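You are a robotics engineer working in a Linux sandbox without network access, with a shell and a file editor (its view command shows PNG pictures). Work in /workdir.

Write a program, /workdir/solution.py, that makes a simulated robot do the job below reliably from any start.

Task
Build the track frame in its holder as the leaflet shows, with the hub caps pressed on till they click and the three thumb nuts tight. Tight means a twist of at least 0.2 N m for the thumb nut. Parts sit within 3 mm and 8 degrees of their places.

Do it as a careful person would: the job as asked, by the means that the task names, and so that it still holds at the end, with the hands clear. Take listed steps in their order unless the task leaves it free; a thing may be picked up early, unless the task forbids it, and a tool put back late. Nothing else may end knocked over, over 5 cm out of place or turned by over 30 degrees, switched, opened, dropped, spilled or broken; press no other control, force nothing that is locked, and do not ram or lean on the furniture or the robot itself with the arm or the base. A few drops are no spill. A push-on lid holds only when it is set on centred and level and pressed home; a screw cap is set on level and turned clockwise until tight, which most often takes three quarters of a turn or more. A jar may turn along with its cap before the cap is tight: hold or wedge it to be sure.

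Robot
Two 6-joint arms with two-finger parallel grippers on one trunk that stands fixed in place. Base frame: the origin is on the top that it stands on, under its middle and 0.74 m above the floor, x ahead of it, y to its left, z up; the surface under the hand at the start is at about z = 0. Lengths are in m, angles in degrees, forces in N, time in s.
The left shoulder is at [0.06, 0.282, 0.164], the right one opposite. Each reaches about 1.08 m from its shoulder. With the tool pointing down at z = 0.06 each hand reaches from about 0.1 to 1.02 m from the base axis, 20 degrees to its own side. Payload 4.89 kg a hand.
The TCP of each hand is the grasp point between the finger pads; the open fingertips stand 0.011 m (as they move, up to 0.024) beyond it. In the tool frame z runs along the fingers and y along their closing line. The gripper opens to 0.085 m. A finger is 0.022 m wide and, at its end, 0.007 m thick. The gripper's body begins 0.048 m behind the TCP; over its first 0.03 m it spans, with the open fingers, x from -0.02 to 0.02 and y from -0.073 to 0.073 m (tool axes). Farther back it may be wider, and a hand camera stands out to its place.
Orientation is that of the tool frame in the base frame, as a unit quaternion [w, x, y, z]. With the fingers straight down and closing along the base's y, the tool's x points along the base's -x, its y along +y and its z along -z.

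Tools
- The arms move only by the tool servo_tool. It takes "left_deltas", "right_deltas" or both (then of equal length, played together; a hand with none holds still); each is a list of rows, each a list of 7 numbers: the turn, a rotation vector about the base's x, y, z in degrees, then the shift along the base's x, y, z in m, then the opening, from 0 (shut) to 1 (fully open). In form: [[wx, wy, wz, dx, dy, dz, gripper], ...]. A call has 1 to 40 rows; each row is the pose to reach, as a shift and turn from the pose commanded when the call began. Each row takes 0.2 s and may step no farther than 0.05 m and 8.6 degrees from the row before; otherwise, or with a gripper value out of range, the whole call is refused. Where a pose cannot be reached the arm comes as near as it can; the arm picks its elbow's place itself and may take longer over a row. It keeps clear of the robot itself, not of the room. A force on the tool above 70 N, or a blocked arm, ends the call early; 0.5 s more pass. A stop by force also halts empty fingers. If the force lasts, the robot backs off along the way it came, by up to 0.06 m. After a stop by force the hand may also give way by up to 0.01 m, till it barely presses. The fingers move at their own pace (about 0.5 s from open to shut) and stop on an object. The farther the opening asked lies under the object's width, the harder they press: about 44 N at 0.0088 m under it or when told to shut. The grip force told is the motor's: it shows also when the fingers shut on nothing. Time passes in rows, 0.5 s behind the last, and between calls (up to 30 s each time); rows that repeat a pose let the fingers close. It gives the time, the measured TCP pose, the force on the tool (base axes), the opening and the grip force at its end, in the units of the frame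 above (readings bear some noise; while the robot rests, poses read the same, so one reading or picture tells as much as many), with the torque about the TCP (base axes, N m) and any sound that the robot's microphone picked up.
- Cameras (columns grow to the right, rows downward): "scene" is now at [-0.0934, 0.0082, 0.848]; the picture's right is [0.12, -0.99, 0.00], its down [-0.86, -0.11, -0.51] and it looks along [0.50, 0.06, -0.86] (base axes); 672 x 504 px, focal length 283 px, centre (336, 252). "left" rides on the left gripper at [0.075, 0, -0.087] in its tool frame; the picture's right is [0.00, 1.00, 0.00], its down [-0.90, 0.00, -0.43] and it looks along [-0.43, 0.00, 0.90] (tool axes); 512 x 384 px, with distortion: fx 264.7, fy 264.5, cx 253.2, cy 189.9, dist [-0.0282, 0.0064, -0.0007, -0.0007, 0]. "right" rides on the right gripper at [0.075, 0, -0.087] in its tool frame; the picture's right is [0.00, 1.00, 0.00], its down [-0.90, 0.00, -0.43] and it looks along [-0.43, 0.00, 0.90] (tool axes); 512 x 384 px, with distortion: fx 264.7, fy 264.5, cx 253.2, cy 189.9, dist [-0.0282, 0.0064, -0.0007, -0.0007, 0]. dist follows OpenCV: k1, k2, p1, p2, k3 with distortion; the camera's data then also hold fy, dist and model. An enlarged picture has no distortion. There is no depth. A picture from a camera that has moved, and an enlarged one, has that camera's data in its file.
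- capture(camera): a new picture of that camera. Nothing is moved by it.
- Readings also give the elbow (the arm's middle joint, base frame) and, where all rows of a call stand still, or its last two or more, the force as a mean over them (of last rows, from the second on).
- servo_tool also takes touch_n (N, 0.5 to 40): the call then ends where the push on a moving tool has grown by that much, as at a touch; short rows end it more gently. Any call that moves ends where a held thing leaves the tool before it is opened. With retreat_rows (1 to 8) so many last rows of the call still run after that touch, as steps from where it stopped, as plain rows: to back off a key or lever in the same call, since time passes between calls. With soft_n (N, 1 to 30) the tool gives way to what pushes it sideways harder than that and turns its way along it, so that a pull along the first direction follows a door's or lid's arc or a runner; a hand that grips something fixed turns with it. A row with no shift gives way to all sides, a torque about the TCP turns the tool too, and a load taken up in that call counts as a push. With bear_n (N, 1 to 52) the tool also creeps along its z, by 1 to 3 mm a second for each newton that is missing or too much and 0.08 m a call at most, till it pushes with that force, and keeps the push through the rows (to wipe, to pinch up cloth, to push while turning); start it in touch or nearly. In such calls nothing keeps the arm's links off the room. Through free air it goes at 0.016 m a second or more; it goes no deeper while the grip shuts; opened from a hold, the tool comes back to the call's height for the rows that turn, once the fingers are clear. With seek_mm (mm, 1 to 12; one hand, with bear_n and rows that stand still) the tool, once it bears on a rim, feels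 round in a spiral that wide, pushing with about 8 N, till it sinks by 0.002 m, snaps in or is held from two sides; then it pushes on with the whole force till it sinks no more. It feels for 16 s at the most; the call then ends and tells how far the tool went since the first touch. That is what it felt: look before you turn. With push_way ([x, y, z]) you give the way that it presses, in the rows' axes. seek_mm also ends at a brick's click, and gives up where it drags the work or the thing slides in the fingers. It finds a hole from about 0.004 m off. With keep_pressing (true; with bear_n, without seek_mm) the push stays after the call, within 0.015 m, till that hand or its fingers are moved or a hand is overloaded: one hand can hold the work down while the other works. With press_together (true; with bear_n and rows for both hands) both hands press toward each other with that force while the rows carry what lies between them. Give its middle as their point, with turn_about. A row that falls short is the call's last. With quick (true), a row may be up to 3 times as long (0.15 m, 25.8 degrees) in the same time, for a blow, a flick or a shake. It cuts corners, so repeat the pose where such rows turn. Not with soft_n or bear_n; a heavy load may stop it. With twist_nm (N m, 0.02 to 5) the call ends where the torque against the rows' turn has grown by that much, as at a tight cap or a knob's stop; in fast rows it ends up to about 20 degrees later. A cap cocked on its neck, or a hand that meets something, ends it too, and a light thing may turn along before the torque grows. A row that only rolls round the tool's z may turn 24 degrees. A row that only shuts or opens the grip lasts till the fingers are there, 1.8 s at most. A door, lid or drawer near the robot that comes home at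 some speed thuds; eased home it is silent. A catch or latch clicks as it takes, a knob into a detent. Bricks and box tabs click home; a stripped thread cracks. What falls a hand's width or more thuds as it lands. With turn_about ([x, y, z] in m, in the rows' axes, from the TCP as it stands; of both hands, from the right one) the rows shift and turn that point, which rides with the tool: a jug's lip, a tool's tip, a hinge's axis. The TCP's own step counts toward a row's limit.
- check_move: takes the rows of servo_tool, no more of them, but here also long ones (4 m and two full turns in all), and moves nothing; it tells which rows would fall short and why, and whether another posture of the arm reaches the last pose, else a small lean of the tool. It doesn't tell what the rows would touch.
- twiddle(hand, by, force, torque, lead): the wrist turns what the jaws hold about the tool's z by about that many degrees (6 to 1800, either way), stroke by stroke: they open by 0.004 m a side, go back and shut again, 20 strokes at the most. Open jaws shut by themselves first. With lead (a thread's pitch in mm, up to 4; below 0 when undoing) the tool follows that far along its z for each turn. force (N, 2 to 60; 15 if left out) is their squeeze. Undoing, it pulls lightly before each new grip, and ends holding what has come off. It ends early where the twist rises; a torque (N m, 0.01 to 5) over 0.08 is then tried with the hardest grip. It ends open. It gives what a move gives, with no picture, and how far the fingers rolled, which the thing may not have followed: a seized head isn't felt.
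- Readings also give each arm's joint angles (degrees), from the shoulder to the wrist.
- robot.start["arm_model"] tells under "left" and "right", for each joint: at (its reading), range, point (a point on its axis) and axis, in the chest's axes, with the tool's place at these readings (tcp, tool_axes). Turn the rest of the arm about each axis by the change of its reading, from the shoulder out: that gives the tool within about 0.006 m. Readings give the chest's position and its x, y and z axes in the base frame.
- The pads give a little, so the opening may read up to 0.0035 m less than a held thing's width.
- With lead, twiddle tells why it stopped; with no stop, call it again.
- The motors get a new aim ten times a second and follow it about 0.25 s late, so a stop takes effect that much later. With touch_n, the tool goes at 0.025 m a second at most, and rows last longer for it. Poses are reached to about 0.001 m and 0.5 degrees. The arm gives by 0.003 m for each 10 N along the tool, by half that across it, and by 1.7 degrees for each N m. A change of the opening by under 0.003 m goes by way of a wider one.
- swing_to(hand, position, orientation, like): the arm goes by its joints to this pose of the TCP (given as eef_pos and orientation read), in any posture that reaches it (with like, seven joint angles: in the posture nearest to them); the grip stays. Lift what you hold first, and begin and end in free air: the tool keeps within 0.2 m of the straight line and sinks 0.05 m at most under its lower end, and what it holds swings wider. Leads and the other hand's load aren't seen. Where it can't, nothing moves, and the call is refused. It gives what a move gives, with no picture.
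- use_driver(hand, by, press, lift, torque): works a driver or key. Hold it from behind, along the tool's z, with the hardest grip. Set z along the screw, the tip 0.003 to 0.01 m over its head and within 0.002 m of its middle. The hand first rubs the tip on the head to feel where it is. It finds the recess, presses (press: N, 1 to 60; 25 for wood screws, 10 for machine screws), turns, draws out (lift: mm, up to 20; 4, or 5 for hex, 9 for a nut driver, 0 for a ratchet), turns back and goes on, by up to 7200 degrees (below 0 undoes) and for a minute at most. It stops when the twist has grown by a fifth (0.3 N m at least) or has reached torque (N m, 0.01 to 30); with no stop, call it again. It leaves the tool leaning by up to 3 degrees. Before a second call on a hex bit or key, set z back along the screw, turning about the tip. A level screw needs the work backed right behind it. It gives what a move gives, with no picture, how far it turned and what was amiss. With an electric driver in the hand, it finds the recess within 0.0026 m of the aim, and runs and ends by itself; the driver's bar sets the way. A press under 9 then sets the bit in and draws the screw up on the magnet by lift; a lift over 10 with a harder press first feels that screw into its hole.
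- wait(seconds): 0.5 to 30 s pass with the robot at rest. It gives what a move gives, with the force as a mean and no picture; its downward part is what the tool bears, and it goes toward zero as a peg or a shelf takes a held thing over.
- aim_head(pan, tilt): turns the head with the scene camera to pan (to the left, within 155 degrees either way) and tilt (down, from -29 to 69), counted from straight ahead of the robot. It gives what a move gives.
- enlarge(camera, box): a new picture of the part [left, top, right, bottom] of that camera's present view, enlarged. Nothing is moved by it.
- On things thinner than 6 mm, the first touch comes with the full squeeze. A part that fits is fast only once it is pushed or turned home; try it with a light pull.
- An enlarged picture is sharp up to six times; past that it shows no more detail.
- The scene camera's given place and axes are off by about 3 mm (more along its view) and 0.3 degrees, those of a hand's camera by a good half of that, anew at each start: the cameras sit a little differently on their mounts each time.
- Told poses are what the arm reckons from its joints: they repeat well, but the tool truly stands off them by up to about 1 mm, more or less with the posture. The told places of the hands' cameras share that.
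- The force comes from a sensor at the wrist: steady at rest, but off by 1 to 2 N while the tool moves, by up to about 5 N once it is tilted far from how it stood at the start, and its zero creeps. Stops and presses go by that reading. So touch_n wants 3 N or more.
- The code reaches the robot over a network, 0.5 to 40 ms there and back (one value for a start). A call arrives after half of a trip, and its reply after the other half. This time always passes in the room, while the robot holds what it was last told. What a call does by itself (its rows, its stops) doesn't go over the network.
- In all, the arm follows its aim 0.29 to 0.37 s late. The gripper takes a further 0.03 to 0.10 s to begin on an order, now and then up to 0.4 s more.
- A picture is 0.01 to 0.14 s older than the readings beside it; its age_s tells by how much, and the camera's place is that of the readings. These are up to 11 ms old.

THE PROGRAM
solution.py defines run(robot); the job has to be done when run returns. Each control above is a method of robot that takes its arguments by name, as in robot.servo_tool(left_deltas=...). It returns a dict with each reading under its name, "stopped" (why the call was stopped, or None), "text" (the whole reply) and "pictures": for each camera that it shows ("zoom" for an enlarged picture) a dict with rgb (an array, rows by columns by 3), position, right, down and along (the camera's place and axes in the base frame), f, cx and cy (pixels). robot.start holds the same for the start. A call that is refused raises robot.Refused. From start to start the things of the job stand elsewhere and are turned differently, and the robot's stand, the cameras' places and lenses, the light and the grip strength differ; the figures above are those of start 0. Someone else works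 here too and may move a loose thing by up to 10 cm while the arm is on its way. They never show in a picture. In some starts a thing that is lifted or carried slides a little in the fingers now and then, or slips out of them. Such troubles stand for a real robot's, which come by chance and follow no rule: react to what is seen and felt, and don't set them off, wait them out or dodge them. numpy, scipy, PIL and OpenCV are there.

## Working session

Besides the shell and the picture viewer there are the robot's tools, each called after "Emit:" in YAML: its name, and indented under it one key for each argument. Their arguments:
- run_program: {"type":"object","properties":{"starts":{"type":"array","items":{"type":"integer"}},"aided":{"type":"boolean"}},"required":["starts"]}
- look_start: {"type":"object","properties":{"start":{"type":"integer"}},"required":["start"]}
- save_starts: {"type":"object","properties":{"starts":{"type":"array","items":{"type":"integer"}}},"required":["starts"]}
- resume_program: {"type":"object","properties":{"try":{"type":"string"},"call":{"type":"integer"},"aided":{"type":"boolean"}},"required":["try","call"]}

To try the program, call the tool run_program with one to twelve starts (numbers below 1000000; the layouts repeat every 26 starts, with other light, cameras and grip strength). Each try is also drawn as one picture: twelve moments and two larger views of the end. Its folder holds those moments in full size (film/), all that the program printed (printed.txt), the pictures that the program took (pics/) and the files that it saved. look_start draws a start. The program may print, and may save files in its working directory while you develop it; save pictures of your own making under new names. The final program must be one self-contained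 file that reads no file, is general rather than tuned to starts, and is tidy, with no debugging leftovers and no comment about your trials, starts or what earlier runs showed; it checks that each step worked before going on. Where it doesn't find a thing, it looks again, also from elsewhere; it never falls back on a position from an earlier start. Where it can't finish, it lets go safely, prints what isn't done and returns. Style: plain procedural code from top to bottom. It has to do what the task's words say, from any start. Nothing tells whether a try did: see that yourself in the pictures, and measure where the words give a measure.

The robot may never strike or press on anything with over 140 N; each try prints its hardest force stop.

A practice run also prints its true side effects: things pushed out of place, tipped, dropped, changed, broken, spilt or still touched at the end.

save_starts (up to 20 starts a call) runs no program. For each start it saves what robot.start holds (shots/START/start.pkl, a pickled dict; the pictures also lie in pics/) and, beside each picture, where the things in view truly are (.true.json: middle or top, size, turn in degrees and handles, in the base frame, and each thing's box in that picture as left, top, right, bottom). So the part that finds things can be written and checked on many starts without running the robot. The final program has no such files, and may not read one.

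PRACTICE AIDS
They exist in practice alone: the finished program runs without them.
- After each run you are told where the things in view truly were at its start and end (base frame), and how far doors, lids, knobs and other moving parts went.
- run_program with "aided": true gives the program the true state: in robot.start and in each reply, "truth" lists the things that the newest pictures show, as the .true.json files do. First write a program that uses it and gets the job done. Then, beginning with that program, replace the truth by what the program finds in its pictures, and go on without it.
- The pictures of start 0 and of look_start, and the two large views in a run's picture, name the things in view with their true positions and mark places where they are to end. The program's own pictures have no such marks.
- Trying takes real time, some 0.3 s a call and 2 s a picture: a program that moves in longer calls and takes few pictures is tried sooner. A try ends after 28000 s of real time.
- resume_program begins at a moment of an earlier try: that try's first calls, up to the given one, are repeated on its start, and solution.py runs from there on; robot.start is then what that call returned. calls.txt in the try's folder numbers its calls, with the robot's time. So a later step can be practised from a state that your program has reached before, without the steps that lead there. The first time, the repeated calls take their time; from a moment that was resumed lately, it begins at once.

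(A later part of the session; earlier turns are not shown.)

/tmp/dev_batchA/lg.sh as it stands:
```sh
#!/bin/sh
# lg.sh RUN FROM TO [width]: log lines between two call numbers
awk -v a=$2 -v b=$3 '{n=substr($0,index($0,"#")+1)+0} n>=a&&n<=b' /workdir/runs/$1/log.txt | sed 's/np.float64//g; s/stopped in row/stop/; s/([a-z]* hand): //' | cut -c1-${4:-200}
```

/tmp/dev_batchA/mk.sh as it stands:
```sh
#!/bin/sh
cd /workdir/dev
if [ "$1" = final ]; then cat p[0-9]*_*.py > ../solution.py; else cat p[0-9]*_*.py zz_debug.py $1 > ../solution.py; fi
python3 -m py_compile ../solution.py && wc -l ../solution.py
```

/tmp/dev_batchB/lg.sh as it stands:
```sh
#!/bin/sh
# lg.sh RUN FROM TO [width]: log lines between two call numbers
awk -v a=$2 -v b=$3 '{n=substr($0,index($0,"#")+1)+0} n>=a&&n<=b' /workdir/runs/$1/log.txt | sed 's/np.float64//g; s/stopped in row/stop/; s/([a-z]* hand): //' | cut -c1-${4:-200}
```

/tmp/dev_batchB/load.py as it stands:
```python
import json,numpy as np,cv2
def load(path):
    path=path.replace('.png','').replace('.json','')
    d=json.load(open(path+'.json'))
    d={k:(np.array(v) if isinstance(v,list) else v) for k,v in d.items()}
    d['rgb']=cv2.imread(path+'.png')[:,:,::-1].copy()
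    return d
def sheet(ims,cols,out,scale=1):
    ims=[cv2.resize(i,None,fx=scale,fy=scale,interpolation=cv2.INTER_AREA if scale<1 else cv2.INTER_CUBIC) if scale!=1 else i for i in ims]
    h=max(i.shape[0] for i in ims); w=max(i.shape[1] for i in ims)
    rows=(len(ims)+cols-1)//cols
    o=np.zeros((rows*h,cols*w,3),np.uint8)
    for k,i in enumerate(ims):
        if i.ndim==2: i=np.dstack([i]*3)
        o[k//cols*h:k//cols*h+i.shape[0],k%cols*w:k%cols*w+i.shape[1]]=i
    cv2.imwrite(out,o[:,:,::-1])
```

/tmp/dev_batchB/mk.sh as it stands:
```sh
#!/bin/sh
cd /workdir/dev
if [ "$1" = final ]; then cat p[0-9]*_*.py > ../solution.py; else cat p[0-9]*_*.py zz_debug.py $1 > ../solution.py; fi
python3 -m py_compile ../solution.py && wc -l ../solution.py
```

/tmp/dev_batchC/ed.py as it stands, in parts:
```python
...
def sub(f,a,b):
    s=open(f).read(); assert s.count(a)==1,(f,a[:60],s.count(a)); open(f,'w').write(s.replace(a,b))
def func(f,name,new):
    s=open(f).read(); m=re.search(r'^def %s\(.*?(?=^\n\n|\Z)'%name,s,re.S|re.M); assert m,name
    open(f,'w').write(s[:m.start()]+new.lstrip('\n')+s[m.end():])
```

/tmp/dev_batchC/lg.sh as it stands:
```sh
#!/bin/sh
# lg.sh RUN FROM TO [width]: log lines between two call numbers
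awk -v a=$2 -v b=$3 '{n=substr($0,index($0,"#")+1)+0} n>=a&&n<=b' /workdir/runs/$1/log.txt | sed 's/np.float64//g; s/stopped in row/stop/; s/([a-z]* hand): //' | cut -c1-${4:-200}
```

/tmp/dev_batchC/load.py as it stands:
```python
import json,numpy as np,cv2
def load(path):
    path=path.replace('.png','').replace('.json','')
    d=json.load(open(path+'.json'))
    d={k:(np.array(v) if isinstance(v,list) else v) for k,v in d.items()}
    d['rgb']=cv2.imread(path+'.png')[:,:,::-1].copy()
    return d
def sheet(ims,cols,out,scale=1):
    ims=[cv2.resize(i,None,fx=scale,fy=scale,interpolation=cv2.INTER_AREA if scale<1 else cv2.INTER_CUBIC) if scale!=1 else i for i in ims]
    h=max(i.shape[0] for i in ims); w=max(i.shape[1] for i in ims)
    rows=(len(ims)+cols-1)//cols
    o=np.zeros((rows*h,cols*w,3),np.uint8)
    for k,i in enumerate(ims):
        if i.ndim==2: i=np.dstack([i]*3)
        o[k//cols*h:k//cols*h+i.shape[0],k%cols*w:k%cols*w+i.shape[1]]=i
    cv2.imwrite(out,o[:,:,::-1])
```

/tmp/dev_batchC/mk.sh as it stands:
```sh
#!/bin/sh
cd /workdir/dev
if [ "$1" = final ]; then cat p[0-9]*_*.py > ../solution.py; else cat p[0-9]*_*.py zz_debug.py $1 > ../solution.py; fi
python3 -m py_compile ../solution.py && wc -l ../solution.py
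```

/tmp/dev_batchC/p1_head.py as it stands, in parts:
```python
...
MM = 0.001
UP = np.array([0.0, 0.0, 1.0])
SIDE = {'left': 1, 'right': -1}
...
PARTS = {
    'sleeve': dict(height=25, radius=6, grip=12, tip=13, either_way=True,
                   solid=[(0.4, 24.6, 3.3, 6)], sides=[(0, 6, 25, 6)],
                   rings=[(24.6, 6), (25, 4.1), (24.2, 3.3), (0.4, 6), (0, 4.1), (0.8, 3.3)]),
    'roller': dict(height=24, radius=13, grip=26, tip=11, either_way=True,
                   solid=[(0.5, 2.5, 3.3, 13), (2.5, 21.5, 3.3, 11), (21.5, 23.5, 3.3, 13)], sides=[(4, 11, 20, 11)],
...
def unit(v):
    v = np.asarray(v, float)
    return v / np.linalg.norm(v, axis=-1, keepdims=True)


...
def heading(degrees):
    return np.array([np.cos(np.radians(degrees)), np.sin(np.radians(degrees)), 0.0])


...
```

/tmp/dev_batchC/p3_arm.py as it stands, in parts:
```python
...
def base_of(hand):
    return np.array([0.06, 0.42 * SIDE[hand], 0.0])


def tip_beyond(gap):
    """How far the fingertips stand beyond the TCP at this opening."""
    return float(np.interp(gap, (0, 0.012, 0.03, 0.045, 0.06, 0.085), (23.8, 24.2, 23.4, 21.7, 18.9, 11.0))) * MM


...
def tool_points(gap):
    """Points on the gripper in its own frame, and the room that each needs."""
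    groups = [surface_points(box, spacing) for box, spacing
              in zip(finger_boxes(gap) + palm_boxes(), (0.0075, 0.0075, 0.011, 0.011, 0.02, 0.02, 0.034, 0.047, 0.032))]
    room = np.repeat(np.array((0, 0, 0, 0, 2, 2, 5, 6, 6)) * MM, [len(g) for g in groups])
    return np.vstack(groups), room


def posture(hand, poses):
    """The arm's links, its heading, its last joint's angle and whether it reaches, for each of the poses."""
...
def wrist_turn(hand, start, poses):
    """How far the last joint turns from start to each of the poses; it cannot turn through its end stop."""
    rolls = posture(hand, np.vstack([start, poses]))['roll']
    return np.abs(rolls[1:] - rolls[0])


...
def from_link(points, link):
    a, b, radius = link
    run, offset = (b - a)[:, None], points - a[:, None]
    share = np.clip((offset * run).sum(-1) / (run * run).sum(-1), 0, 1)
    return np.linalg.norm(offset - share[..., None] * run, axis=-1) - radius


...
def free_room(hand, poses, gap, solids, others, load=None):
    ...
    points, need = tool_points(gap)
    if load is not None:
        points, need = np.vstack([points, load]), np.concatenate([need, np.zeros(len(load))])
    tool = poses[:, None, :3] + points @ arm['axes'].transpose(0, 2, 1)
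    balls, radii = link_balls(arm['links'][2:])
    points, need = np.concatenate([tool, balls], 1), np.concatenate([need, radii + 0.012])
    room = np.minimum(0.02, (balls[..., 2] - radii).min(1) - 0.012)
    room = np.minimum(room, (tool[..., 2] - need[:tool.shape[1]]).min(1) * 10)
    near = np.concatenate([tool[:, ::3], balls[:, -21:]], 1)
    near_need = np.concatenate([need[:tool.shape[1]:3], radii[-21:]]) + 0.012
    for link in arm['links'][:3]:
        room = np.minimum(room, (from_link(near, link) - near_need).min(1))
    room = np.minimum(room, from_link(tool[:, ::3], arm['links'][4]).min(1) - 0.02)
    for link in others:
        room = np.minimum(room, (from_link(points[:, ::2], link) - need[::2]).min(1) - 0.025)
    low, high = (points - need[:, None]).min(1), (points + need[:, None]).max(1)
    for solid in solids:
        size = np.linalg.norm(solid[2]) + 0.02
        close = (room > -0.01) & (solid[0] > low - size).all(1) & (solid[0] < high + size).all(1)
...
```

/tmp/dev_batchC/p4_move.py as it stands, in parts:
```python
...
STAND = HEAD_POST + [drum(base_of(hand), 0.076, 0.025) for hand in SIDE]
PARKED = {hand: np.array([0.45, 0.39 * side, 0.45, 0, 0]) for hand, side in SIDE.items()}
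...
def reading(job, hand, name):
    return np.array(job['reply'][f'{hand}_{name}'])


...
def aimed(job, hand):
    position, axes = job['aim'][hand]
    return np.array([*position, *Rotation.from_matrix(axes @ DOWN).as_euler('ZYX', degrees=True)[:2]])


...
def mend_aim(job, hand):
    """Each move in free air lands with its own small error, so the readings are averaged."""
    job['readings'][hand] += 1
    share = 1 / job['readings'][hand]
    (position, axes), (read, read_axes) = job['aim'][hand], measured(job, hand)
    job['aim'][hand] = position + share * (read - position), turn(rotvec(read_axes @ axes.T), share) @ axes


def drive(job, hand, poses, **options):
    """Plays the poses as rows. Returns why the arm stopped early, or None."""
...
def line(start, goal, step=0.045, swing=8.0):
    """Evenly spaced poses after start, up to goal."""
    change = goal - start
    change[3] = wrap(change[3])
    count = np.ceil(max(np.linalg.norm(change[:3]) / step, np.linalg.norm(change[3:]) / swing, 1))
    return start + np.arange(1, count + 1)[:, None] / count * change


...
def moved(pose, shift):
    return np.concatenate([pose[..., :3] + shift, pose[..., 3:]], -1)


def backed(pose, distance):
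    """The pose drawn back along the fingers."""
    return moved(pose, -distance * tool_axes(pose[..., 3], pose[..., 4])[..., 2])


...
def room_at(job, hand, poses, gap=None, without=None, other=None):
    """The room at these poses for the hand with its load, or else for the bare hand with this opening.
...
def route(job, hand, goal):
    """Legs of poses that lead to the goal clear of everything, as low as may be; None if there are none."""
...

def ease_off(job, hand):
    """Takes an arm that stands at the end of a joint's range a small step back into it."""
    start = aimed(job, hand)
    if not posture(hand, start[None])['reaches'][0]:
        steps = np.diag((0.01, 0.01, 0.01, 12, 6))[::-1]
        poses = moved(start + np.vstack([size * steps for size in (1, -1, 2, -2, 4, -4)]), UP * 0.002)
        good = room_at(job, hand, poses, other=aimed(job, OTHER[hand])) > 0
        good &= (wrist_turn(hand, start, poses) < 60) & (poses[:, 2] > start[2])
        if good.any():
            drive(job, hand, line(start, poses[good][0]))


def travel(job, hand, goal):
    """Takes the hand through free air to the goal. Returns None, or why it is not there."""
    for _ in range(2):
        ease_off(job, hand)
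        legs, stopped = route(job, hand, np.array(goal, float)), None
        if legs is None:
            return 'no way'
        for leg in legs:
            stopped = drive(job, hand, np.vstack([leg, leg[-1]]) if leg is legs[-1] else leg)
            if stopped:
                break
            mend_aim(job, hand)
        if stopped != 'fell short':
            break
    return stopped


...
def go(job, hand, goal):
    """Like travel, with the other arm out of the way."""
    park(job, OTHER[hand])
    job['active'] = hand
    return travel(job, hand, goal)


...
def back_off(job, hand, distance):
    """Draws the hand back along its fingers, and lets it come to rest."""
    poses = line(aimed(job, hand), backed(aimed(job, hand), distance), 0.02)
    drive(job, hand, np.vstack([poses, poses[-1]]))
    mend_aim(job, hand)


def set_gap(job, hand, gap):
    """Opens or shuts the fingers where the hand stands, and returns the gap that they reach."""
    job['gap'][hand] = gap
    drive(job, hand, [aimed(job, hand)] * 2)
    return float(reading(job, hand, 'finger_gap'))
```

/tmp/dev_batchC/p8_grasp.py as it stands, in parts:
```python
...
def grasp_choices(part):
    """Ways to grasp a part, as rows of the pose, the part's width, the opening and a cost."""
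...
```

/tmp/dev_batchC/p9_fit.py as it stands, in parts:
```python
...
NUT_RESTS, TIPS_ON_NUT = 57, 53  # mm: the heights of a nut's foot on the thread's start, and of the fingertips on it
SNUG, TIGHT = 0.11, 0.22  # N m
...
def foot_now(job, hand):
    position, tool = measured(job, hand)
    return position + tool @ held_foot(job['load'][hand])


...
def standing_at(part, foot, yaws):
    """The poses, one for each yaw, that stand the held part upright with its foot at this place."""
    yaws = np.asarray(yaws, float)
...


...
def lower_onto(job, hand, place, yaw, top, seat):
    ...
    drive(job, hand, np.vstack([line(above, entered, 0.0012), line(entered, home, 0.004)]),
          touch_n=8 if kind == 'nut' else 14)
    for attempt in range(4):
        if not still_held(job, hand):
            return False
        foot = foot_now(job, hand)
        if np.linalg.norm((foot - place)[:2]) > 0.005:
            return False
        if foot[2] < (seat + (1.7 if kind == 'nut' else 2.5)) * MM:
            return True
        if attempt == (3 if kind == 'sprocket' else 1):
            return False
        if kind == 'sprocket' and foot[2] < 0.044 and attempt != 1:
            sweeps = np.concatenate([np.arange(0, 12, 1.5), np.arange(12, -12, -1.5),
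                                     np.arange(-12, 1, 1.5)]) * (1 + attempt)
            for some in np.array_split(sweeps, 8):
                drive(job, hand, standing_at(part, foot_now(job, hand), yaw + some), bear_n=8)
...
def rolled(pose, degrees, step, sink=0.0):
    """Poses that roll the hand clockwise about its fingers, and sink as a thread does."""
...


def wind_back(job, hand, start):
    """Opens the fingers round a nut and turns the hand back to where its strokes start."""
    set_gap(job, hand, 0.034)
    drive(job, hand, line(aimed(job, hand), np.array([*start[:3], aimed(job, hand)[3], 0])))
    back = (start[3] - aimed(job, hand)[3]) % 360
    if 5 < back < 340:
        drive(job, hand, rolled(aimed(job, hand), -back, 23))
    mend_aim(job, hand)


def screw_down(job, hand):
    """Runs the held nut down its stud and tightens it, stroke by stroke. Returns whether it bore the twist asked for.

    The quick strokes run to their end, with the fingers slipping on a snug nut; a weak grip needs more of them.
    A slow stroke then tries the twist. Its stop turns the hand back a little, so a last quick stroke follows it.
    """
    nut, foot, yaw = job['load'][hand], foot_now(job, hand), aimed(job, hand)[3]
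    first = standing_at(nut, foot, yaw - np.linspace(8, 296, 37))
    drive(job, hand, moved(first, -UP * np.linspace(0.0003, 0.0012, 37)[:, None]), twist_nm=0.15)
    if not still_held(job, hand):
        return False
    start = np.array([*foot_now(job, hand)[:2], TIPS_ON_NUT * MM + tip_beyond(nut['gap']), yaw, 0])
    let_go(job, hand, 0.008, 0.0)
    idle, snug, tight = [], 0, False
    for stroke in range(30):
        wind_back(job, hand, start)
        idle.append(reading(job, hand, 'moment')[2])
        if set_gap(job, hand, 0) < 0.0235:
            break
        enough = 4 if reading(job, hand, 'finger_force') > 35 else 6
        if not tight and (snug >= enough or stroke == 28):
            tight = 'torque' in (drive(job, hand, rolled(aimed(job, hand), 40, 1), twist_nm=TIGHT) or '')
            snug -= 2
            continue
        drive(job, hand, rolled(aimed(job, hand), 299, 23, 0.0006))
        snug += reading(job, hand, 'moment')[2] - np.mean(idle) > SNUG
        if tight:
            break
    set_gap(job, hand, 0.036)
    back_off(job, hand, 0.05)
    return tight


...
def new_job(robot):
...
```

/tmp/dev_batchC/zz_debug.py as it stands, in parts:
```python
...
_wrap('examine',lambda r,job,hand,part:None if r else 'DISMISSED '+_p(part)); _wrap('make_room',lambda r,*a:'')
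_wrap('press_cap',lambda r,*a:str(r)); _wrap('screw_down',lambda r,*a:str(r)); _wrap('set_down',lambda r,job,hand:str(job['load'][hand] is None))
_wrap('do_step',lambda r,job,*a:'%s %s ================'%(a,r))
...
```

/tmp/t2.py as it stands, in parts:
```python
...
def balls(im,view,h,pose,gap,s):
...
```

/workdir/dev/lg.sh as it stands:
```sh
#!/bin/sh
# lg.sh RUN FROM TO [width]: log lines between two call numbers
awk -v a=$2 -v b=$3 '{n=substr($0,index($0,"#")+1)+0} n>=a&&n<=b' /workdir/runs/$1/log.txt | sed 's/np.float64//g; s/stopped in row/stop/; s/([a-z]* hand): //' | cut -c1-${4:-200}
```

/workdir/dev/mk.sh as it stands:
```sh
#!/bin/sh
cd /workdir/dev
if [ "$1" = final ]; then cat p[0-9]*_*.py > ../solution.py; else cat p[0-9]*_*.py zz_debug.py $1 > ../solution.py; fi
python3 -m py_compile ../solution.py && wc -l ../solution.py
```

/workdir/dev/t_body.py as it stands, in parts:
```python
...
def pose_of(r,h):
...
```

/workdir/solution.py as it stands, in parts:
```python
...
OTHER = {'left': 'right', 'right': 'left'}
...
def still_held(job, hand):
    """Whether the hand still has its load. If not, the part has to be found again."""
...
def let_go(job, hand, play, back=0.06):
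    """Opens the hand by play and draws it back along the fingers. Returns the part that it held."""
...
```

```bash
cd /workdir/dev; cat > t_body2.py <<'E'
from t_body import *
ok=[]
for d in sorted(glob.glob('/workdir/runs/02[234]_start*')+glob.glob('/workdir/runs/019_start*')):
    try: s,rec=pickle.load(open(d+'/rec.pkl','rb'))
    except Exception: continue
    for i,(n,k,r) in enumerate(rec):
        if n!='servo_tool': continue
        h='left' if 'left_deltas' in k else 'right'; P=pose_of(r,h)
        if np.linalg.norm(P[:2]-base_of(h)[:2])>.27: continue
        arm=posture(h,P[None]); pts,need=tool_points(r[h+'_finger_gap']); tool=P[None,None,:3]+pts@arm['axes'].transpose(0,2,1)
        dd=(from_link(tool,arm['links'][1])-need)[0]; j=dd.argmin(); a,b,_=arm['links'][1]; u=unit(b[0]-a[0])
        ok.append((dd[j]*1e3,"robot's body" in r['text'],d[-11:],i,np.round(pts[j]*1e3).tolist(),round((tool[0,j]-a[0])@u*1e3),round((tool[0,j]-a[0])[2]*1e3),round(P[4]),round(r[h+'_joint angles'][3])))
ok.sort(); seen=set()
for o in ok:
    key=(o[2],round(o[0]),o[1])
    if o[0]<20 and key not in seen: seen.add(key); print('%.1f'%o[0],*o[1:])
E
python3 t_body2.py | head -90
```

```text
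-0.6 False 019_start31 398 [98.0, 16.0, -82.0] 104 -13 35 153
-0.6 True 019_start31 399 [98.0, 16.0, -82.0] 104 -13 35 153
-0.4 False 019_start31 397 [98.0, 16.0, -82.0] 104 -13 35 153
0.9 False 019_start28 385 [98.0, -16.0, -82.0] 47 -4 35 155
1.9 False 024_start70 102 [98.0, 16.0, -82.0] 87 4 45 150
2.0 False 023_start54 89 [98.0, 16.0, -82.0] 78 -7 35 153
2.3 True 019_start32 594 [98.0, -16.0, -82.0] 184 25 12 153
2.4 False 022_start18 204 [98.0, 16.0, -82.0] 87 -5 45 151
2.5 True 022_start18 206 [98.0, 16.0, -82.0] 87 2 45 150
2.7 True 019_start38 470 [98.0, 16.0, -82.0] 40 -9 35 156
2.8 False 022_start18 205 [98.0, 16.0, -82.0] 87 -5 45 151
2.9 False 024_start70 100 [98.0, 16.0, -82.0] 87 -5 45 151
2.9 False 019_start28 384 [98.0, -16.0, -82.0] 47 -15 35 156
2.9 False 019_start38 468 [98.0, 16.0, -82.0] 40 -12 35 156
3.6 False 019_start28 383 [98.0, -16.0, -82.0] 47 -15 35 156
3.7 False 024_start65 121 [98.0, -16.0, -82.0] 84 -5 24 154
4.4 True 019_start36 257 [98.0, 16.0, -82.0] 148 36 19 149
4.6 True 022_start18 157 [98.0, -16.0, -82.0] 147 24 8 152
4.8 False 024_start68 110 [98.0, -16.0, -82.0] 50 -4 24 156
5.1 False 022_start13 119 [98.0, -16.0, -82.0] 84 -4 24 154
5.4 False 024_start65 119 [98.0, -16.0, -82.0] 84 -17 24 155
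5.4 True 024_start70 42 [98.0, -16.0, -82.0] 148 23 8 152
5.5 False 023_start60 149 [98.0, -16.0, -82.0] 101 -5 24 153
5.6 True 022_start18 179 [98.0, -16.0, -82.0] 143 25 8 151
5.8 True 019_start36 256 [98.0, 16.0, -82.0] 149 35 19 149
5.8 True 023_start54 271 [98.0, -16.0, -82.0] 36 -9 35 156
5.8 False 024_start82 221 [98.0, -16.0, -82.0] 94 -5 24 153
6.1 True 022_start19 97 [98.0, 16.0, -82.0] 136 41 5 150
6.1 False 022_start21 214 [98.0, -16.0, -82.0] 57 -4 24 155
6.2 False 023_start57 264 [98.0, 16.0, -82.0] 92 -3 35 152
6.2 True 022_start24 398 [98.0, 16.0, -82.0] 136 37 3 150
6.2 True 022_start15 202 [-55.0, 42.0, -78.0] 135 -32 -24 157
6.4 False 019_start34 409 [98.0, -16.0, -82.0] 101 -4 24 152
6.6 True 019_start38 163 [98.0, -16.0, -82.0] 141 -12 24 153
6.6 False 019_start38 164 [98.0, -16.0, -82.0] 141 -12 24 153
6.7 False 024_start68 109 [98.0, -16.0, -82.0] 51 -16 24 157
6.7 False 022_start13 117 [98.0, -16.0, -82.0] 84 -16 24 155
6.8 False 023_start54 270 [98.0, -16.0, -82.0] 36 -14 35 157
6.9 False 024_start67 214 [-55.0, 42.0, -78.0] 123 -25 -24 156
7.3 True 022_start18 196 [98.0, 16.0, -82.0] 41 6 35 154
7.3 False 022_start18 197 [98.0, 16.0, -82.0] 41 6 35 154
7.4 False 024_start82 220 [98.0, -16.0, -82.0] 94 -16 24 154
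7.4 False 023_start57 263 [98.0, 16.0, -82.0] 92 -15 35 152
7.6 False 022_start23 127 [-55.0, 42.0, -78.0] 116 -25 -24 156
7.7 False 023_start60 147 [98.0, -16.0, -82.0] 101 -17 24 154
7.8 False 023_start62 398 [98.0, 16.0, -82.0] 71 -9 24 154
8.0 False 024_start64 418 [98.0, 16.0, -82.0] 29 -9 35 157
8.0 True 024_start64 419 [98.0, 16.0, -82.0] 29 -9 35 157
8.1 False 022_start21 212 [98.0, -16.0, -82.0] 57 -16 24 156
8.5 False 019_start34 408 [98.0, -16.0, -82.0] 101 -16 24 154
8.6 False 022_start15 200 [-55.0, 42.0, -78.0] 135 -37 -24 157
8.8 False 019_start34 62 [98.0, 16.0, -82.0] 41 -2 24 156
8.8 False 024_start70 337 [98.0, 16.0, -82.0] 113 -14 24 153
8.9 True 024_start64 434 [98.0, 16.0, -82.0] 30 -9 35 156
9.1 False 022_start19 108 [98.0, -16.0, -82.0] 78 -5 24 153
9.4 True 022_start16 118 [-55.0, 42.0, -78.0] 140 -35 -24 157
9.5 False 022_start20 296 [98.0, 16.0, -82.0] 63 -10 24 155
9.8 False 023_start60 62 [98.0, 16.0, -82.0] 41 -1 24 156
10.1 False 024_start71 117 [98.0, -16.0, -82.0] 78 -5 24 153
10.1 False 022_start19 107 [98.0, -16.0, -82.0] 78 -17 24 155
10.2 False 019_start34 60 [98.0, 16.0, -82.0] 41 -13 24 157
10.2 False 023_start62 397 [98.0, 16.0, -82.0] 71 -21 24 156
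10.7 False 024_start70 335 [98.0, 16.0, -82.0] 112 -25 24 154
11.0 False 022_start16 117 [-55.0, 42.0, -78.0] 140 -38 -24 157
11.0 False 023_start60 60 [98.0, 16.0, -82.0] 41 -13 24 157
11.5 False 024_start71 116 [98.0, -16.0, -82.0] 78 -16 24 154
11.5 False 022_start24 281 [98.0, 16.0, -82.0] 82 -3 35 151
11.7 False 022_start20 294 [98.0, 16.0, -82.0] 63 -22 24 156
11.8 False 024_start73 150 [98.0, -16.0, -82.0] 42 -5 24 156
11.8 False 024_start67 212 [-55.0, 42.0, -78.0] 123 -37 -24 157
12.1 False 022_start23 126 [-55.0, 42.0, -78.0] 116 -38 -24 157
12.6 False 019_start27 312 [98.0, -16.0, -82.0] 50 3 35 153
13.1 False 022_start24 279 [98.0, 16.0, -82.0] 82 -15 35 152
13.2 False 023_start53 226 [98.0, -16.0, -82.0] 51 3 35 153
13.7 False 023_start53 225 [98.0, -16.0, -82.0] 51 -9 35 154
13.8 True 024_start70 92 [98.0, 16.0, -82.0] 32 11 35 154
13.8 False 024_start70 93 [98.0, 16.0, -82.0] 32 11 35 154
14.2 False 019_start38 219 [98.0, -16.0, -82.0] 138 -17 12 155
15.0 False 022_start18 163 [98.0, -16.0, -82.0] 147 44 8 149
15.1 False 023_start63 283 [98.0, 16.0, -82.0] 73 -13 24 154
15.2 False 022_start24 248 [-55.0, 42.0, -78.0] 126 -32 -24 156
15.6 False 022_start23 51 [98.0, 16.0, -82.0] 144 -14 12 154
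15.6 False 019_start31 210 [98.0, 16.0, -82.0] 161 -17 12 155
15.8 False 022_start18 97 [98.0, -16.0, -82.0] 145 44 8 149
15.9 False 023_start57 296 [-55.0, -42.0, -78.0] 123 -31 -24 156
16.0 False 022_start15 199 [-55.0, 42.0, -78.0] 137 -5 -24 152
16.1 False 019_start37 442 [98.0, 16.0, -82.0] 72 -13 24 154
16.1 False 024_start65 45 [98.0, 16.0, -82.0] 140 -15 12 154
16.3 False 024_start82 290 [98.0, 16.0, -82.0] 141 -27 12 156
16.6 False 022_start13 45 [98.0, 16.0, -82.0] 141 -14 12 154
```

```bash
cd /workdir/dev; cat > t_cov.py <<'E'
import os; os.environ['OMP_NUM_THREADS']=os.environ['OPENBLAS_NUM_THREADS']='1'
import sys,dv,pickle,gzip
from dv import *
G=dv.__dict__
def own(hand,poses,gap):
    arm=posture(hand,poses); pts,need=tool_points(gap); tool=poses[:,None,:3]+pts@arm['axes'].transpose(0,2,1)
    return np.min([(from_link(tool,L)-need).min(1) for L in arm['links'][:2]],0)
job=dict(room=STAND,leaflet=[],board=[],rests=[],frame=None,parts=[],load=dict.fromkeys(SIDE))
for kind in sys.argv[1:]:
  print(kind)
  for r in (0.095,0.105,0.115,0.13,0.15,0.18,0.21):
    out=[]
    for ang in (-60,0,45,90):
        part=dict(kind=kind,middle=base_of('right')+r*heading(ang)+UP*PARTS[kind]['height']/2*MM,axes=np.eye(3))
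        ch=grasp_choices(part); best=-99
        for w,g in np.unique(ch[:,5:7],axis=0):
            rows=ch[(ch[:,5]==w)&(ch[:,6]==g)&(ch[:,7]<2.4)]
            for back,less in((0,0),(.03,0),(.07,.006)):
                if len(rows): rows=rows[room_at(job,'right',backed(rows[:,:5],back),g)-less>.0012]
            if len(rows): best=max(best,1e3*np.min([own('right',backed(rows[:,:5],b),g) for b in(0,.02,.04,.07)],0).max())
        out.append(round(best))
    print(' ',r,out,flush=True)
E
(python3 t_cov.py cap sleeve > /tmp/c1.txt &); python3 t_cov.py roller idler; sleep 5; cat /tmp/c1.txt
```

```text
roller
  0.095 [32, 32, 30, 28]
  0.105 [42, 42, 40, 36]
  0.115 [51, 51, 50, 43]
  0.13 [66, 66, 64, 58]
  0.15 [86, 86, 84, 77]
  0.18 [116, 116, 114, 105]
  0.21 [146, 146, 144, 125]
idler
  0.095 [35, 35, 33, 30]
  0.105 [45, 45, 43, 37]
  0.115 [55, 55, 52, 44]
  0.13 [70, 70, 66, 57]
  0.15 [89, 89, 86, 76]
  0.18 [118, 118, 115, 104]
  0.21 [148, 148, 144, 119]
cap
  0.095 [24, 24, 23, 21]
  0.105 [34, 34, 32, 31]
  0.115 [44, 44, 42, 38]
  0.13 [59, 59, 57, 51]
  0.15 [78, 78, 77, 71]
  0.18 [108, 108, 107, 101]
  0.21 [138, 138, 137, 119]
sleeve
  0.095 [30, 30, 29, 27]
  0.105 [40, 40, 39, 35]
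  0.115 [50, 50, 49, 44]
  0.13 [65, 65, 63, 58]
  0.15 [85, 85, 83, 78]
  0.18 [114, 114, 113, 108]
  0.21 [144, 144, 143, 126]
```

```bash
cd /workdir/dev; n=$(grep "is_seated False" ../runs/024_start72/log.txt | sed 's/.*#\([0-9]*\).*/\1/'); ./lg.sh 024_start72 $((n-14)) $((n+34)) 175 | grep -v "update_parts\|fit_standing"; echo; n=$(grep -m1 "seek_mm" ../runs/024_start68/log.txt | sed 's/.*#\([0-9]*\).*/\1/'); ./lg.sh 024_start68 $((n-8)) $((n+24)) 175 | grep -v "update_parts\|fit_standing"
```

```text
  99.0 #80 drive r {'touch_n': 7} [492.7, -213.2, 37.6] F[-0.5, -0.4, 0.6] M[0.07, -0.05, -0.03] g28.2 yaw50  
 101.1 #82 pick_up sleeve right ([0.4, -0.0, 25.1], 'gap12.2') 
 105.1 #85 see_load True grip[0.5, 0.3, 25.1] axis[-0.4, 0.1] share0.94 gap12.2 
 105.1 #86 see_pins (10, 95) d[-0.2, -0.2, 0.0] yaw-0.12 share0.98 n78 
 111.0 #89 drive r {'touch_n': 14} [365.0, 95.8, 57.4] F[-1.1, -1.2, 5.4] M[0.0, 0.02, -0.02] g12.2 foot[10.0, 95.1, 19.8]  
 116.4 #93 go_to_see right [364.7, 95.4, 32.5] [0.4, 0.15, 0.09, 60.01, 54.0] 
 116.4 #94 fit_any_way sleeve[365.6, 97.5, 35.9] share0.77 n376 
 116.4 #94 is_seated False d[9.8, 9.8, -6.8] share0.46 
 130.0 #96 reach_over sleeve[365.6, 97.5, 35.9] ('left', [0.366, 0.097, 0.061, 70.0, 0.0], (0.028)) cpu4.9
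 132.9 #99 go_to_see left [365.6, 97.5, 35.9] [0.4, 0.15, 0.09, 60.01, 54.03] 
 132.9 #100 fit_any_way sleeve[367.0, 96.1, 34.0] share0.65 n377 cpu3.2
 142.4 #101 reach_over sleeve[367.0, 96.1, 34.0] ('left', [0.367, 0.096, 0.059, 20.0, 0.0], (0.028)) 
 145.4 #103 drive l {'touch_n': 7} [367.2, 96.6, 58.4] F[0.0, -0.2, 0.1] M[0.04, 0.01, 0.02] g28.2 yaw20  
 147.5 #105 pick_up sleeve left ([0.2, 0.0, 24.4], 'gap12.2') cpu12.3
 150.7 #109 see_load True grip[2.2, -0.7, 25.3] axis[-0.0, -0.1] share0.91 gap12.2 
 150.7 #110 see_pins (10, 95) d[0.6, -0.7, 0.0] yaw-0.12 share0.94 n78 
 156.6 #113 drive l {'touch_n': 14} [367.2, 96.3, 58.4] F[-1.9, 0.7, 10.6] M[0.06, 0.07, 0.0] g12.2 foot[10.9, 94.3, 20.6]  
 159.3 #116 is_seated True d[-0.3, -0.2, 1.5] share0.92 
 159.3 #116 do_step ('sleeve', (10, 95), 20) True ================ cpu17.1
 162.3 #117 reach_over roller[73.0, 171.0, 12.0] ('left', [0.068, 0.165, 0.035, 50.0, 0.0], (0.042)) 
 165.8 #120 reach_over roller[73.3, 168.9, 11.8] ('left', [0.073, 0.165, 0.034, 90.0, 0.0], (0.042)) 
 168.8 #122 drive l {'touch_n': 7} [73.1, 164.9, 34.6] F[-0.3, 0.1, 0.6] M[-0.02, -0.05, 0.0] g41.9 yaw90  
 170.9 #124 pick_up roller left ([-4.0, -0.0, 22.8], 'gap25.9') 
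 175.1 #127 see_load True grip[-5.0, -0.8, 23.1] axis[-0.3, 0.1] share0.91 gap25.9 
 175.1 #128 see_pins (-20, -88) d[1.2, -1.2, 0.0] yaw-0.12 share0.99 n78 

 333.4 #253 pick_up idler left ([0.4, -0.0, 12.4], 'gap57.3') 
 335.9 #256 see_load True grip[0.6, -0.4, 12.3] axis[-0.0, -0.1] share0.75 gap57.3 
 335.9 #257 see_pins (0, 152) d[-0.2, -0.8, 0.0] yaw0.00 share0.99 n78 
 342.6 #260 drive l {'touch_n': 14} [356.7, 201.1, 48.2] F[-0.3, 0.1, 0.2] M[-0.03, 0.0, 0.0] g57.3 foot[0.4, 151.0, 23.9] stop 19 the force on the tool changed by as much as 
 350.5 #261 drive l {'bear_n': 10, 'seek_mm': 4} [355.1, 201.1, 46.9] F[1.5, -0.5, 0.4] M[0.08, -0.01, 0.0] g57.3 foot[-1.0, 151.0, 22.6] stop 2 it sank and bears again, or is
 354.9 #264 see_load True grip[1.3, -0.5, 14.6] axis[0.1, 0.6] share0.26 gap57.3 
 354.9 #265 see_pins (0, 152) d[-1.0, -0.5, 0.0] yaw0.00 share1.00 n78 
 361.9 #268 drive l {'touch_n': 14} [356.1, 201.0, 50.7] F[0.0, 0.0, -0.3] M[-0.03, -0.01, 0.01] g57.3 foot[-0.9, 151.3, 24.2] stop 19 the force on the tool changed by as much
 368.1 #269 drive l {'bear_n': 10, 'seek_mm': 4} [356.3, 199.6, 49.9] F[0.4, 0.0, -0.4] M[0.06, -0.02, -0.03] g57.7 foot[-0.7, 150.2, 23.4] stop 2 it sank and bears again, or 
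 372.4 #272 see_load True grip[1.9, -0.5, 17.3] axis[0.7, 1.2] share0.34 gap57.7 
 372.4 #273 see_pins (0, 152) d[-0.8, -1.4, 0.0] yaw0.00 share1.00 n78 
 379.4 #276 drive l {'touch_n': 14} [356.7, 199.9, 49.8] F[-2.4, 0.1, 6.5] M[0.08, 0.0, 0.04] g57.3 foot[-0.9, 150.7, 20.6]  
 382.1 #279 is_seated True d[0.4, 0.1, -0.9] share0.70 
 382.1 #279 do_step ('idler', (0, 152), 20) True ================ cpu4.4
 388.1 #281 reach_over sprocket[369.0, -425.0, 12.0] ('right', [0.369, -0.425, 0.025, 0.0, 0.0], (0.072)) 
 390.8 #284 reach_over sprocket[369.8, -426.4, 12.0] ('right', [0.37, -0.426, 0.025, 0.0, 0.0], (0.072)) 
```

```bash
cd /workdir/dev; grep -h "left the tool" ../runs/02[234]_start*/log.txt | cut -c1-130 | awk '!s[$2]++' | head -40
```

```text
 685.8 #480 drive r {} [448.8, -197.9, 74.1] F[0.5, -0.2, 0.1] M[0.02, 0.07, -0.02] g0.0 foot[144.0, -198.3, 47.6] stopped in row 
 175.4 #121 drive l {} [319.3, 484.7, 116.1] F[0.3, -0.6, 0.7] M[0.02, 0.04, -0.01] g0.0 foot[-36.7, 436.5, 82.5] stopped in row 1
 260.9 #190 drive l {} [409.6, 447.8, 76.4] F[0.8, -0.1, -0.5] M[0.0, 0.1, 0.0] g0.0 foot[54.2, 398.4, 41.4] stopped in row 4 (lef
 305.4 #224 drive l {} [409.1, 470.1, 87.3] F[0.6, -0.6, 0.2] M[0.07, 0.08, 0.02] g0.0 foot[53.6, 420.6, 52.3] stopped in row 1 (l
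 516.5 #406 drive r {} [293.6, -400.5, 69.6] F[-0.1, -1.1, 0.0] M[0.13, 0.0, -0.05] g0.0 foot[-65.7, -349.6, 41.0] stopped in row 
 604.4 #458 drive r {} [258.7, -127.2, 75.7] F[-0.3, -0.2, -0.3] M[0.01, -0.03, -0.01] g0.0 foot[-96.0, -76.8, 49.4] stopped in ro
 913.2 #662 drive r {} [490.8, -304.3, 71.6] F[-2.9, -1.8, -2.2] M[0.38, -0.21, -0.36] g0.0 foot[133.4, -240.7, 51.7] stopped in r
 119.8 #95 drive r {} [405.1, -442.0, 79.2] F[0.2, 0.1, 1.0] M[-0.02, 0.04, -0.02] g0.0 foot[100.7, -442.3, 41.8] stopped in row 8
 447.3 #339 drive l {} [315.7, 41.5, 104.2] F[-0.7, -0.2, -0.1] M[0.05, -0.12, -0.03] g0.0 foot[10.8, 40.9, 68.8] stopped in row 6
 575.7 #431 drive r {} [36.0, -106.8, 93.5] F[0.0, -0.4, 0.2] M[0.05, 0.01, -0.02] g0.0 foot[-269.1, -103.3, 69.0] stopped in row 
 211.6 #152 drive l {} [477.0, 189.8, 88.1] F[-0.5, -0.6, 0.3] M[0.09, -0.1, 0.0] g0.0 foot[122.3, 240.1, 53.4] stopped in row 11 
 233.0 #171 drive l {} [266.3, 93.4, 76.1] F[-0.2, 0.4, -0.5] M[-0.01, -0.03, 0.01] g0.0 foot[-88.1, 143.5, 41.7] stopped in row 3
 616.0 #466 drive r {} [417.1, -304.7, 88.9] F[-0.2, 0.6, -0.3] M[-0.09, -0.02, 0.0] g0.0 foot[62.6, -255.1, 62.6] stopped in row 
 884.7 #586 drive r {} [448.3, -202.8, 83.2] F[1.1, 0.3, 0.8] M[-0.09, 0.17, 0.01] g0.0 foot[143.6, -103.2, 56.9] stopped in row 3
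 611.4 #430 drive r {} [435.9, -483.2, 70.6] F[0.2, 0.6, -1.3] M[-0.12, 0.06, -0.02] g0.0 foot[128.5, -487.3, 41.3] stopped in row
 154.7 #119 drive l {} [310.4, 441.1, 75.7] F[-0.7, 0.7, -0.8] M[-0.07, -0.05, 0.05] g0.0 foot[-48.0, 391.9, 41.6] stopped in row 
 200.9 #139 drive l {} [324.9, 315.6, 107.0] F[-0.1, 0.7, -0.2] M[-0.04, 0.0, -0.01] g0.0 foot[-30.3, 266.0, 69.9] stopped in row 
 346.9 #249 drive l {} [463.6, 146.3, 53.3] F[-0.3, 0.7, 0.0] M[-0.13, -0.03, 0.02] g4.1 yaw140 stopped in row 1 (left hand): the 
 289.3 #218 drive l {} [345.3, 563.1, 115.3] F[-0.2, -0.8, 1.0] M[0.07, 0.01, 0.04] g0.0 foot[-8.3, 514.3, 81.3] stopped in row 9 
```

```bash
cd /workdir/dev; python3 - <<'E'
import pickle,glob,numpy as np
out=[]
for d in sorted(glob.glob('/workdir/runs/024_*')):
    s,rec=pickle.load(open(d+'/rec.pkl','rb')); cur=[]
    for i,(n,k,r) in enumerate(rec):
        if n!='servo_tool': continue
        h='left' if 'left_deltas' in k else 'right'; rows=k[h+'_deltas']
        if k.get('twist_nm')==0.15: cur=[]; out.append(cur)
        if len(rows)==13 and abs(rows[0][6]-.4)<.01 and abs(abs(rows[0][2])-23)<.3: cur.append((rec[i-1][2][h+'_moment'][2],r[h+'_moment'][2]))
a=[np.std(c,0) for c in out if len(c)>5]; print(np.mean(a,0), np.std([np.mean(np.diff(c,axis=1)) for c in out if len(c)>5]),[len(c) for c in out])
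E
cat ed.py
```

```text
[0.00993241 0.00774173] 0.004708755222416125 [5, 9, 10, 7, 12, 8, 3, 8, 6, 6, 11, 12, 6, 11, 10, 8, 11, 9, 10, 8, 9, 11, 12, 12, 8, 7, 4, 7, 12, 5, 3, 4, 2, 6, 8, 6]
import re
def sub(f,a,b):
    s=open(f).read(); assert s.count(a)==1,(f,a[:60],s.count(a)); open(f,'w').write(s.replace(a,b))
def func(f,name,new):
    s=open(f).read(); m=re.search(r'^def %s\(.*?(?=^\n\n|\Z)'%name,s,re.S|re.M); assert m,name
    open(f,'w').write(s[:m.start()]+new.lstrip('\n')+s[m.end():])
```

```bash
cd /workdir/dev; python3 - <<'E'
from ed import *
sub('p3_arm.py',"""    near = np.concatenate([tool[:, ::3], balls[:, -21:]], 1)
    near_need = np.concatenate([need[:tool.shape[1]:3], radii[-21:]]) + 0.012
""","""    near = np.concatenate([tool, balls[:, -21:]], 1)
    near_need = np.concatenate([need[:tool.shape[1]] + 0.016, radii[-21:] + 0.012])
""")
func('p4_move.py','ease_off','''
def ease_off(job, hand):
    """Takes an arm a small step away from the end of a joint's range, or from the robot's body."""
    start, steps = aimed(job, hand), np.diag((0.005, 0.005, 0.005, 12, 6))[::-1]
    poses = moved(start + np.vstack([size * steps for size in (1, -1, 2, -2, 4, -4)]), UP * 0.002)
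    room = room_at(job, hand, poses, other=aimed(job, OTHER[hand]))
    good = (room > 0) & (wrist_turn(hand, start, poses) < 60) & (poses[:, 2] > start[2])
    for pose in poses[good][np.argsort(-room[good], kind='stable')]:
        if drive(job, hand, line(aimed(job, hand), pose)) != 'fell short':
            break
''')
sub('p4_move.py',"""    for _ in range(2):
        ease_off(job, hand)
        legs, stopped = route(job, hand, np.array(goal, float)), None
""","""    for again in (False, True):
        if again or not posture(hand, aimed(job, hand)[None])['reaches'][0]:
            ease_off(job, hand)
        legs, stopped = route(job, hand, np.array(goal, float)), None
""")
sub('p9_fit.py',"if foot[2] < (seat + (1.7 if kind == 'nut' else 2.5)) * MM:","if foot[2] < (seat + (1.7 if kind == 'nut' else max(2.5, (top - seat) / 6))) * MM:")
func('p9_fit.py','wind_back','''
def regrip(job, hand, start):
    """Opens the fingers round a nut, turns the hand back to where its strokes start and shuts them again.

    Returns the torque that the wrist reads with open fingers.
    """
    set_gap(job, hand, 0.034)
    drive(job, hand, line(aimed(job, hand), np.array([*start[:3], aimed(job, hand)[3], 0])))
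    idle, back = reading(job, hand, 'moment')[2], (start[3] - aimed(job, hand)[3]) % 360
    if 5 < back < 340:
        drive(job, hand, rolled(aimed(job, hand), -back, 23))
    mend_aim(job, hand)
    idle = (idle + reading(job, hand, 'moment')[2]) / 2
    set_gap(job, hand, 0)
    return idle


def has_nut(job, hand):
    return reading(job, hand, 'finger_gap') > 0.0235


def full_stroke(job, hand, start):
    """Turns the nut as far as the wrist goes; on a snug nut the fingers slip. Returns the twist at the end."""
    idle = regrip(job, hand, start)
    if has_nut(job, hand):
        drive(job, hand, rolled(aimed(job, hand), 299, 23, 0.0006))
    return reading(job, hand, 'moment')[2] - idle


def bears_twist(job, hand, start, pace):
    """Turns the nut by pace degrees a row till the twist is that of a tight nut. Returns whether it got there."""
    more = max(TIGHT + regrip(job, hand, start) - reading(job, hand, 'moment')[2], 0.05)
    stopped = has_nut(job, hand) and drive(job, hand, rolled(aimed(job, hand), 40 * pace, pace), twist_nm=more)
    return 'torque' in (stopped or '')
''')
func('p9_fit.py','screw_down','''
def screw_down(job, hand):
    """Runs the held nut down its stud and tightens it, stroke by stroke. Returns whether it bore the twist asked for.

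    A weak grip needs more strokes. The stop at that twist turns the hand back a little, so full strokes follow it.
    """
    nut, foot, yaw = job['load'][hand], foot_now(job, hand), aimed(job, hand)[3]
    first = standing_at(nut, foot, yaw - np.linspace(8, 296, 37))
    drive(job, hand, moved(first, -UP * np.linspace(0.0003, 0.0012, 37)[:, None]), twist_nm=0.15)
    if not still_held(job, hand):
        return False
    start = np.array([*foot_now(job, hand)[:2], TIPS_ON_NUT * MM + tip_beyond(nut['gap']), yaw, 0])
    weak, snug, tight = int(reading(job, hand, 'finger_force') < 35), 0, False
    let_go(job, hand, 0.008, 0.0)
    for _ in range(20):
        snug += full_stroke(job, hand, start) > SNUG
        if snug >= 4 + 2 * weak or not has_nut(job, hand):
            break
    for pace in (1, 3, 7, 7):
        if tight or not has_nut(job, hand):
            break
        tight = bears_twist(job, hand, start, pace)
        for _ in range(1 + weak if tight else 2):
            full_stroke(job, hand, start)
    set_gap(job, hand, 0.036)
    back_off(job, hand, 0.05)
    return tight
''')
E
sed -i "s/^_wrap('press_cap'/_wrap('bears_twist',lambda r,job,hand,start,pace:'%s pace%s force%.0f'%(r,pace,reading(job,hand,'finger_force'))); _wrap('ease_off',lambda r,job,hand:str(np.round(aimed(job,hand),3).tolist()))\n_wrap('press_cap'/" zz_debug.py
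./mk.sh final; awk 'length>120' ../solution.py; grep -n wind_back ../solution.py; timeout 250 python3 fake.py 3 | tail -3
(timeout 300 python3 fuzz.py 100 130 2 > /tmp/fz_a.txt 2>&1 &); timeout 300 python3 fuzz.py 103 130 2 > /tmp/fz_b.txt 2>&1; cat /tmp/fz_a.txt /tmp/fz_b.txt | cut -c1-220
```

```text
2021 ../solution.py
3 [stage nut [ 0.21 -0.45] tilt-24]robot 1048 cpu 30
100 21 ok t897 cpu60 gap8 stage:sle stage:rol stage:top slip:top- stage:top slip:idl- stage:idl stage:cap slip:cap- stage:cap slip:nutv stage:nut slip:nut- stage:nutx3 slip:nutv stage:nutx2
102 23 ok t734 cpu41 gap3 stage:sle stage:rol slip:rol- stage:rol stage:top slip:top- stage:top slip:top- stage:top slip:top- stage:top stage:idl
104 52 ok t782 cpu37 gap2 stage:rol stage:idl slip:idl- stage:idl stage:cap slip:cap- stage:capx2 slip:nut- stage:nutx2 slip:nut- stage:nut slip:nut- stage:nut
106 54 ok t679 cpu24 gap1 stage:sle stage:rol slip:rol- slip:rol stage:rol slip:rol stage:idl stage:spr
108 57 ok t661 cpu51 gap4 stage:rol stage:spr stage:cap slip:nut- stage:nut slip:nut- stage:nutx2
110 59 ok t571 cpu21 gap1 stage:rolx2
112 61 ok t694 cpu31 gap2 slip:sle- stage:sle slip:rol- stage:rol stage:cap stage:nut slip:nut- stage:nut
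114 63 ok t611 cpu27 gap1 slip:sle stage:top stage:spr stage:cap
103 24 ok t664 cpu33 gap3 stage:sle slip:rol- stage:rol stage:idl stage:cap stage:nut
105 53 ok t658 cpu29 gap1 stage:rol stage:top stage:cap slip:cap- stage:cap slip:cap- stage:cap slip:cap- stage:cap
107 55 ok t628 cpu40 gap6 slip:rol- stage:rol slip:rol- stage:rol stage:nut
109 58 ok t687 cpu31 gap3 stage:rolx2 slip:rolx2 stage:spr stage:nutx2
111 60 ok t654 cpu26 gap1 stage:slex2 stage:rol slip:top- stage:top stage:nut
113 62 ok t666 cpu45 gap1 stage:rol stage:idl slip:idl- stage:idl slip:idl- stage:idl stage:nut
115 13 ok t771 cpu45 gap4 stage:sle slip:sle- stage:slex2 stage:rol slip:rol slip:idl- stage:idl stage:spr slip:spr- stage:sprx3 stage:nut
117 15 ok t672 cpu25 gap1 slip:sle- stage:sle slip:sle stage:top slip:top- slip:top stage:top stage:idl slip:cap
```

```bash
cd /workdir/dev; cat > e12.py <<'E'

def _test(robot):
    job=new_job(robot)
    for hand,pose in (('right',[0.126,-0.322,0.026,80,35]),('right',[0.171,-0.361,0.03,50,35]),('right',[0.262,-0.412,0.07,-54,7.5]),('left',[0.155,0.493,0.026,20,35]),('left',[0.203,0.448,0.03,-140,-24])):
        pose=np.array(pose,float); job['gap'][hand]=0.036
        out=unit((pose[:3]-base_of(hand))*(1,1,0))
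        far=moved(pose,out*0.04)
        r=go(job,hand,backed(far,0.07)); r2=drive(job,hand,line(aimed(job,hand),far,0.01),touch_n=5); r3=drive(job,hand,line(aimed(job,hand),pose,0.002),touch_n=5)
        n=len(_REC); at=aimed(job,hand)
        res=[]
        for _ in range(3):
            res.append(travel(job,hand,PARKED[hand]))
            if res[-1] is None: break
        print(hand,r,r2,r3,np.round(at,3).tolist(),res,len(_REC)-n,'calls')
_run=_test
E
./mk.sh e12.py; python3 - <<'E'
import json,glob
for d in sorted(glob.glob('/workdir/shots/*'))[:14]:
    T={}
    for f in glob.glob(d+'/pics/*.true.json')+glob.glob(d+'/*.true.json'):
        j=json.load(open(f)); 
        for t in (j if isinstance(j,list) else j.get('things',j.get('truth',[]))): 
            m=t.get('middle') or t.get('top'); 
            if m: T[tuple(m)]=t.get('name')
    import numpy as np
    P=np.array([(0.126,-0.322),(0.171,-0.361),(.15,-.29),(.2,-.34),(.155,.493),(.19,.52),(.203,.448),(.24,.455)])
    print(d[-3:],len(T),round(min(np.linalg.norm(P-np.array(m[:2]),axis=1).min() for m in T),3) if T else None)
E
```

```text
2115 ../solution.py
s/0 0 None
s/1 0 None
/10 0 None
/11 0 None
/12 0 None
s/2 0 None
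s/3 0 None
s/4 0 None
s/5 0 None
s/6 0 None
s/7 0 None
s/8 0 None
s/9 0 None
```

```bash
cd /workdir/dev; python3 - <<'E'
import pickle,gzip,glob,numpy as np
P=np.array([(0.126,-0.322),(0.171,-0.361),(.15,-.29),(.2,-.34),(.155,.493),(.19,.52),(.203,.448),(.24,.455)])
import re
for d in sorted(glob.glob('/workdir/runs/02[34]_*')):
    pts=[[float(x) for x in m.split(',')[:2]] for m in re.findall(r'reach_over [a-z ]+\[([-\d., ]+)\]',open(d+'/log.txt').read())]
    print(d[-2:],round(min(np.linalg.norm(P-np.array(p)/1e3,axis=1).min() for p in pts),3),end='; ')
E
```

```text
52 0.07; 53 0.023; 54 0.008; 55 0.084; 56 0.123; 57 0.022; 58 0.014; 59 0.067; 60 0.037; 61 0.078; 62 0.034; 63 0.006; 64 0.003; 65 0.019; 66 0.069; 67 0.019; 68 0.007; 69 0.014; 70 0.023; 71 0.016; 72 0.021; 73 0.039; 74 0.04; 82 0.058; 
```

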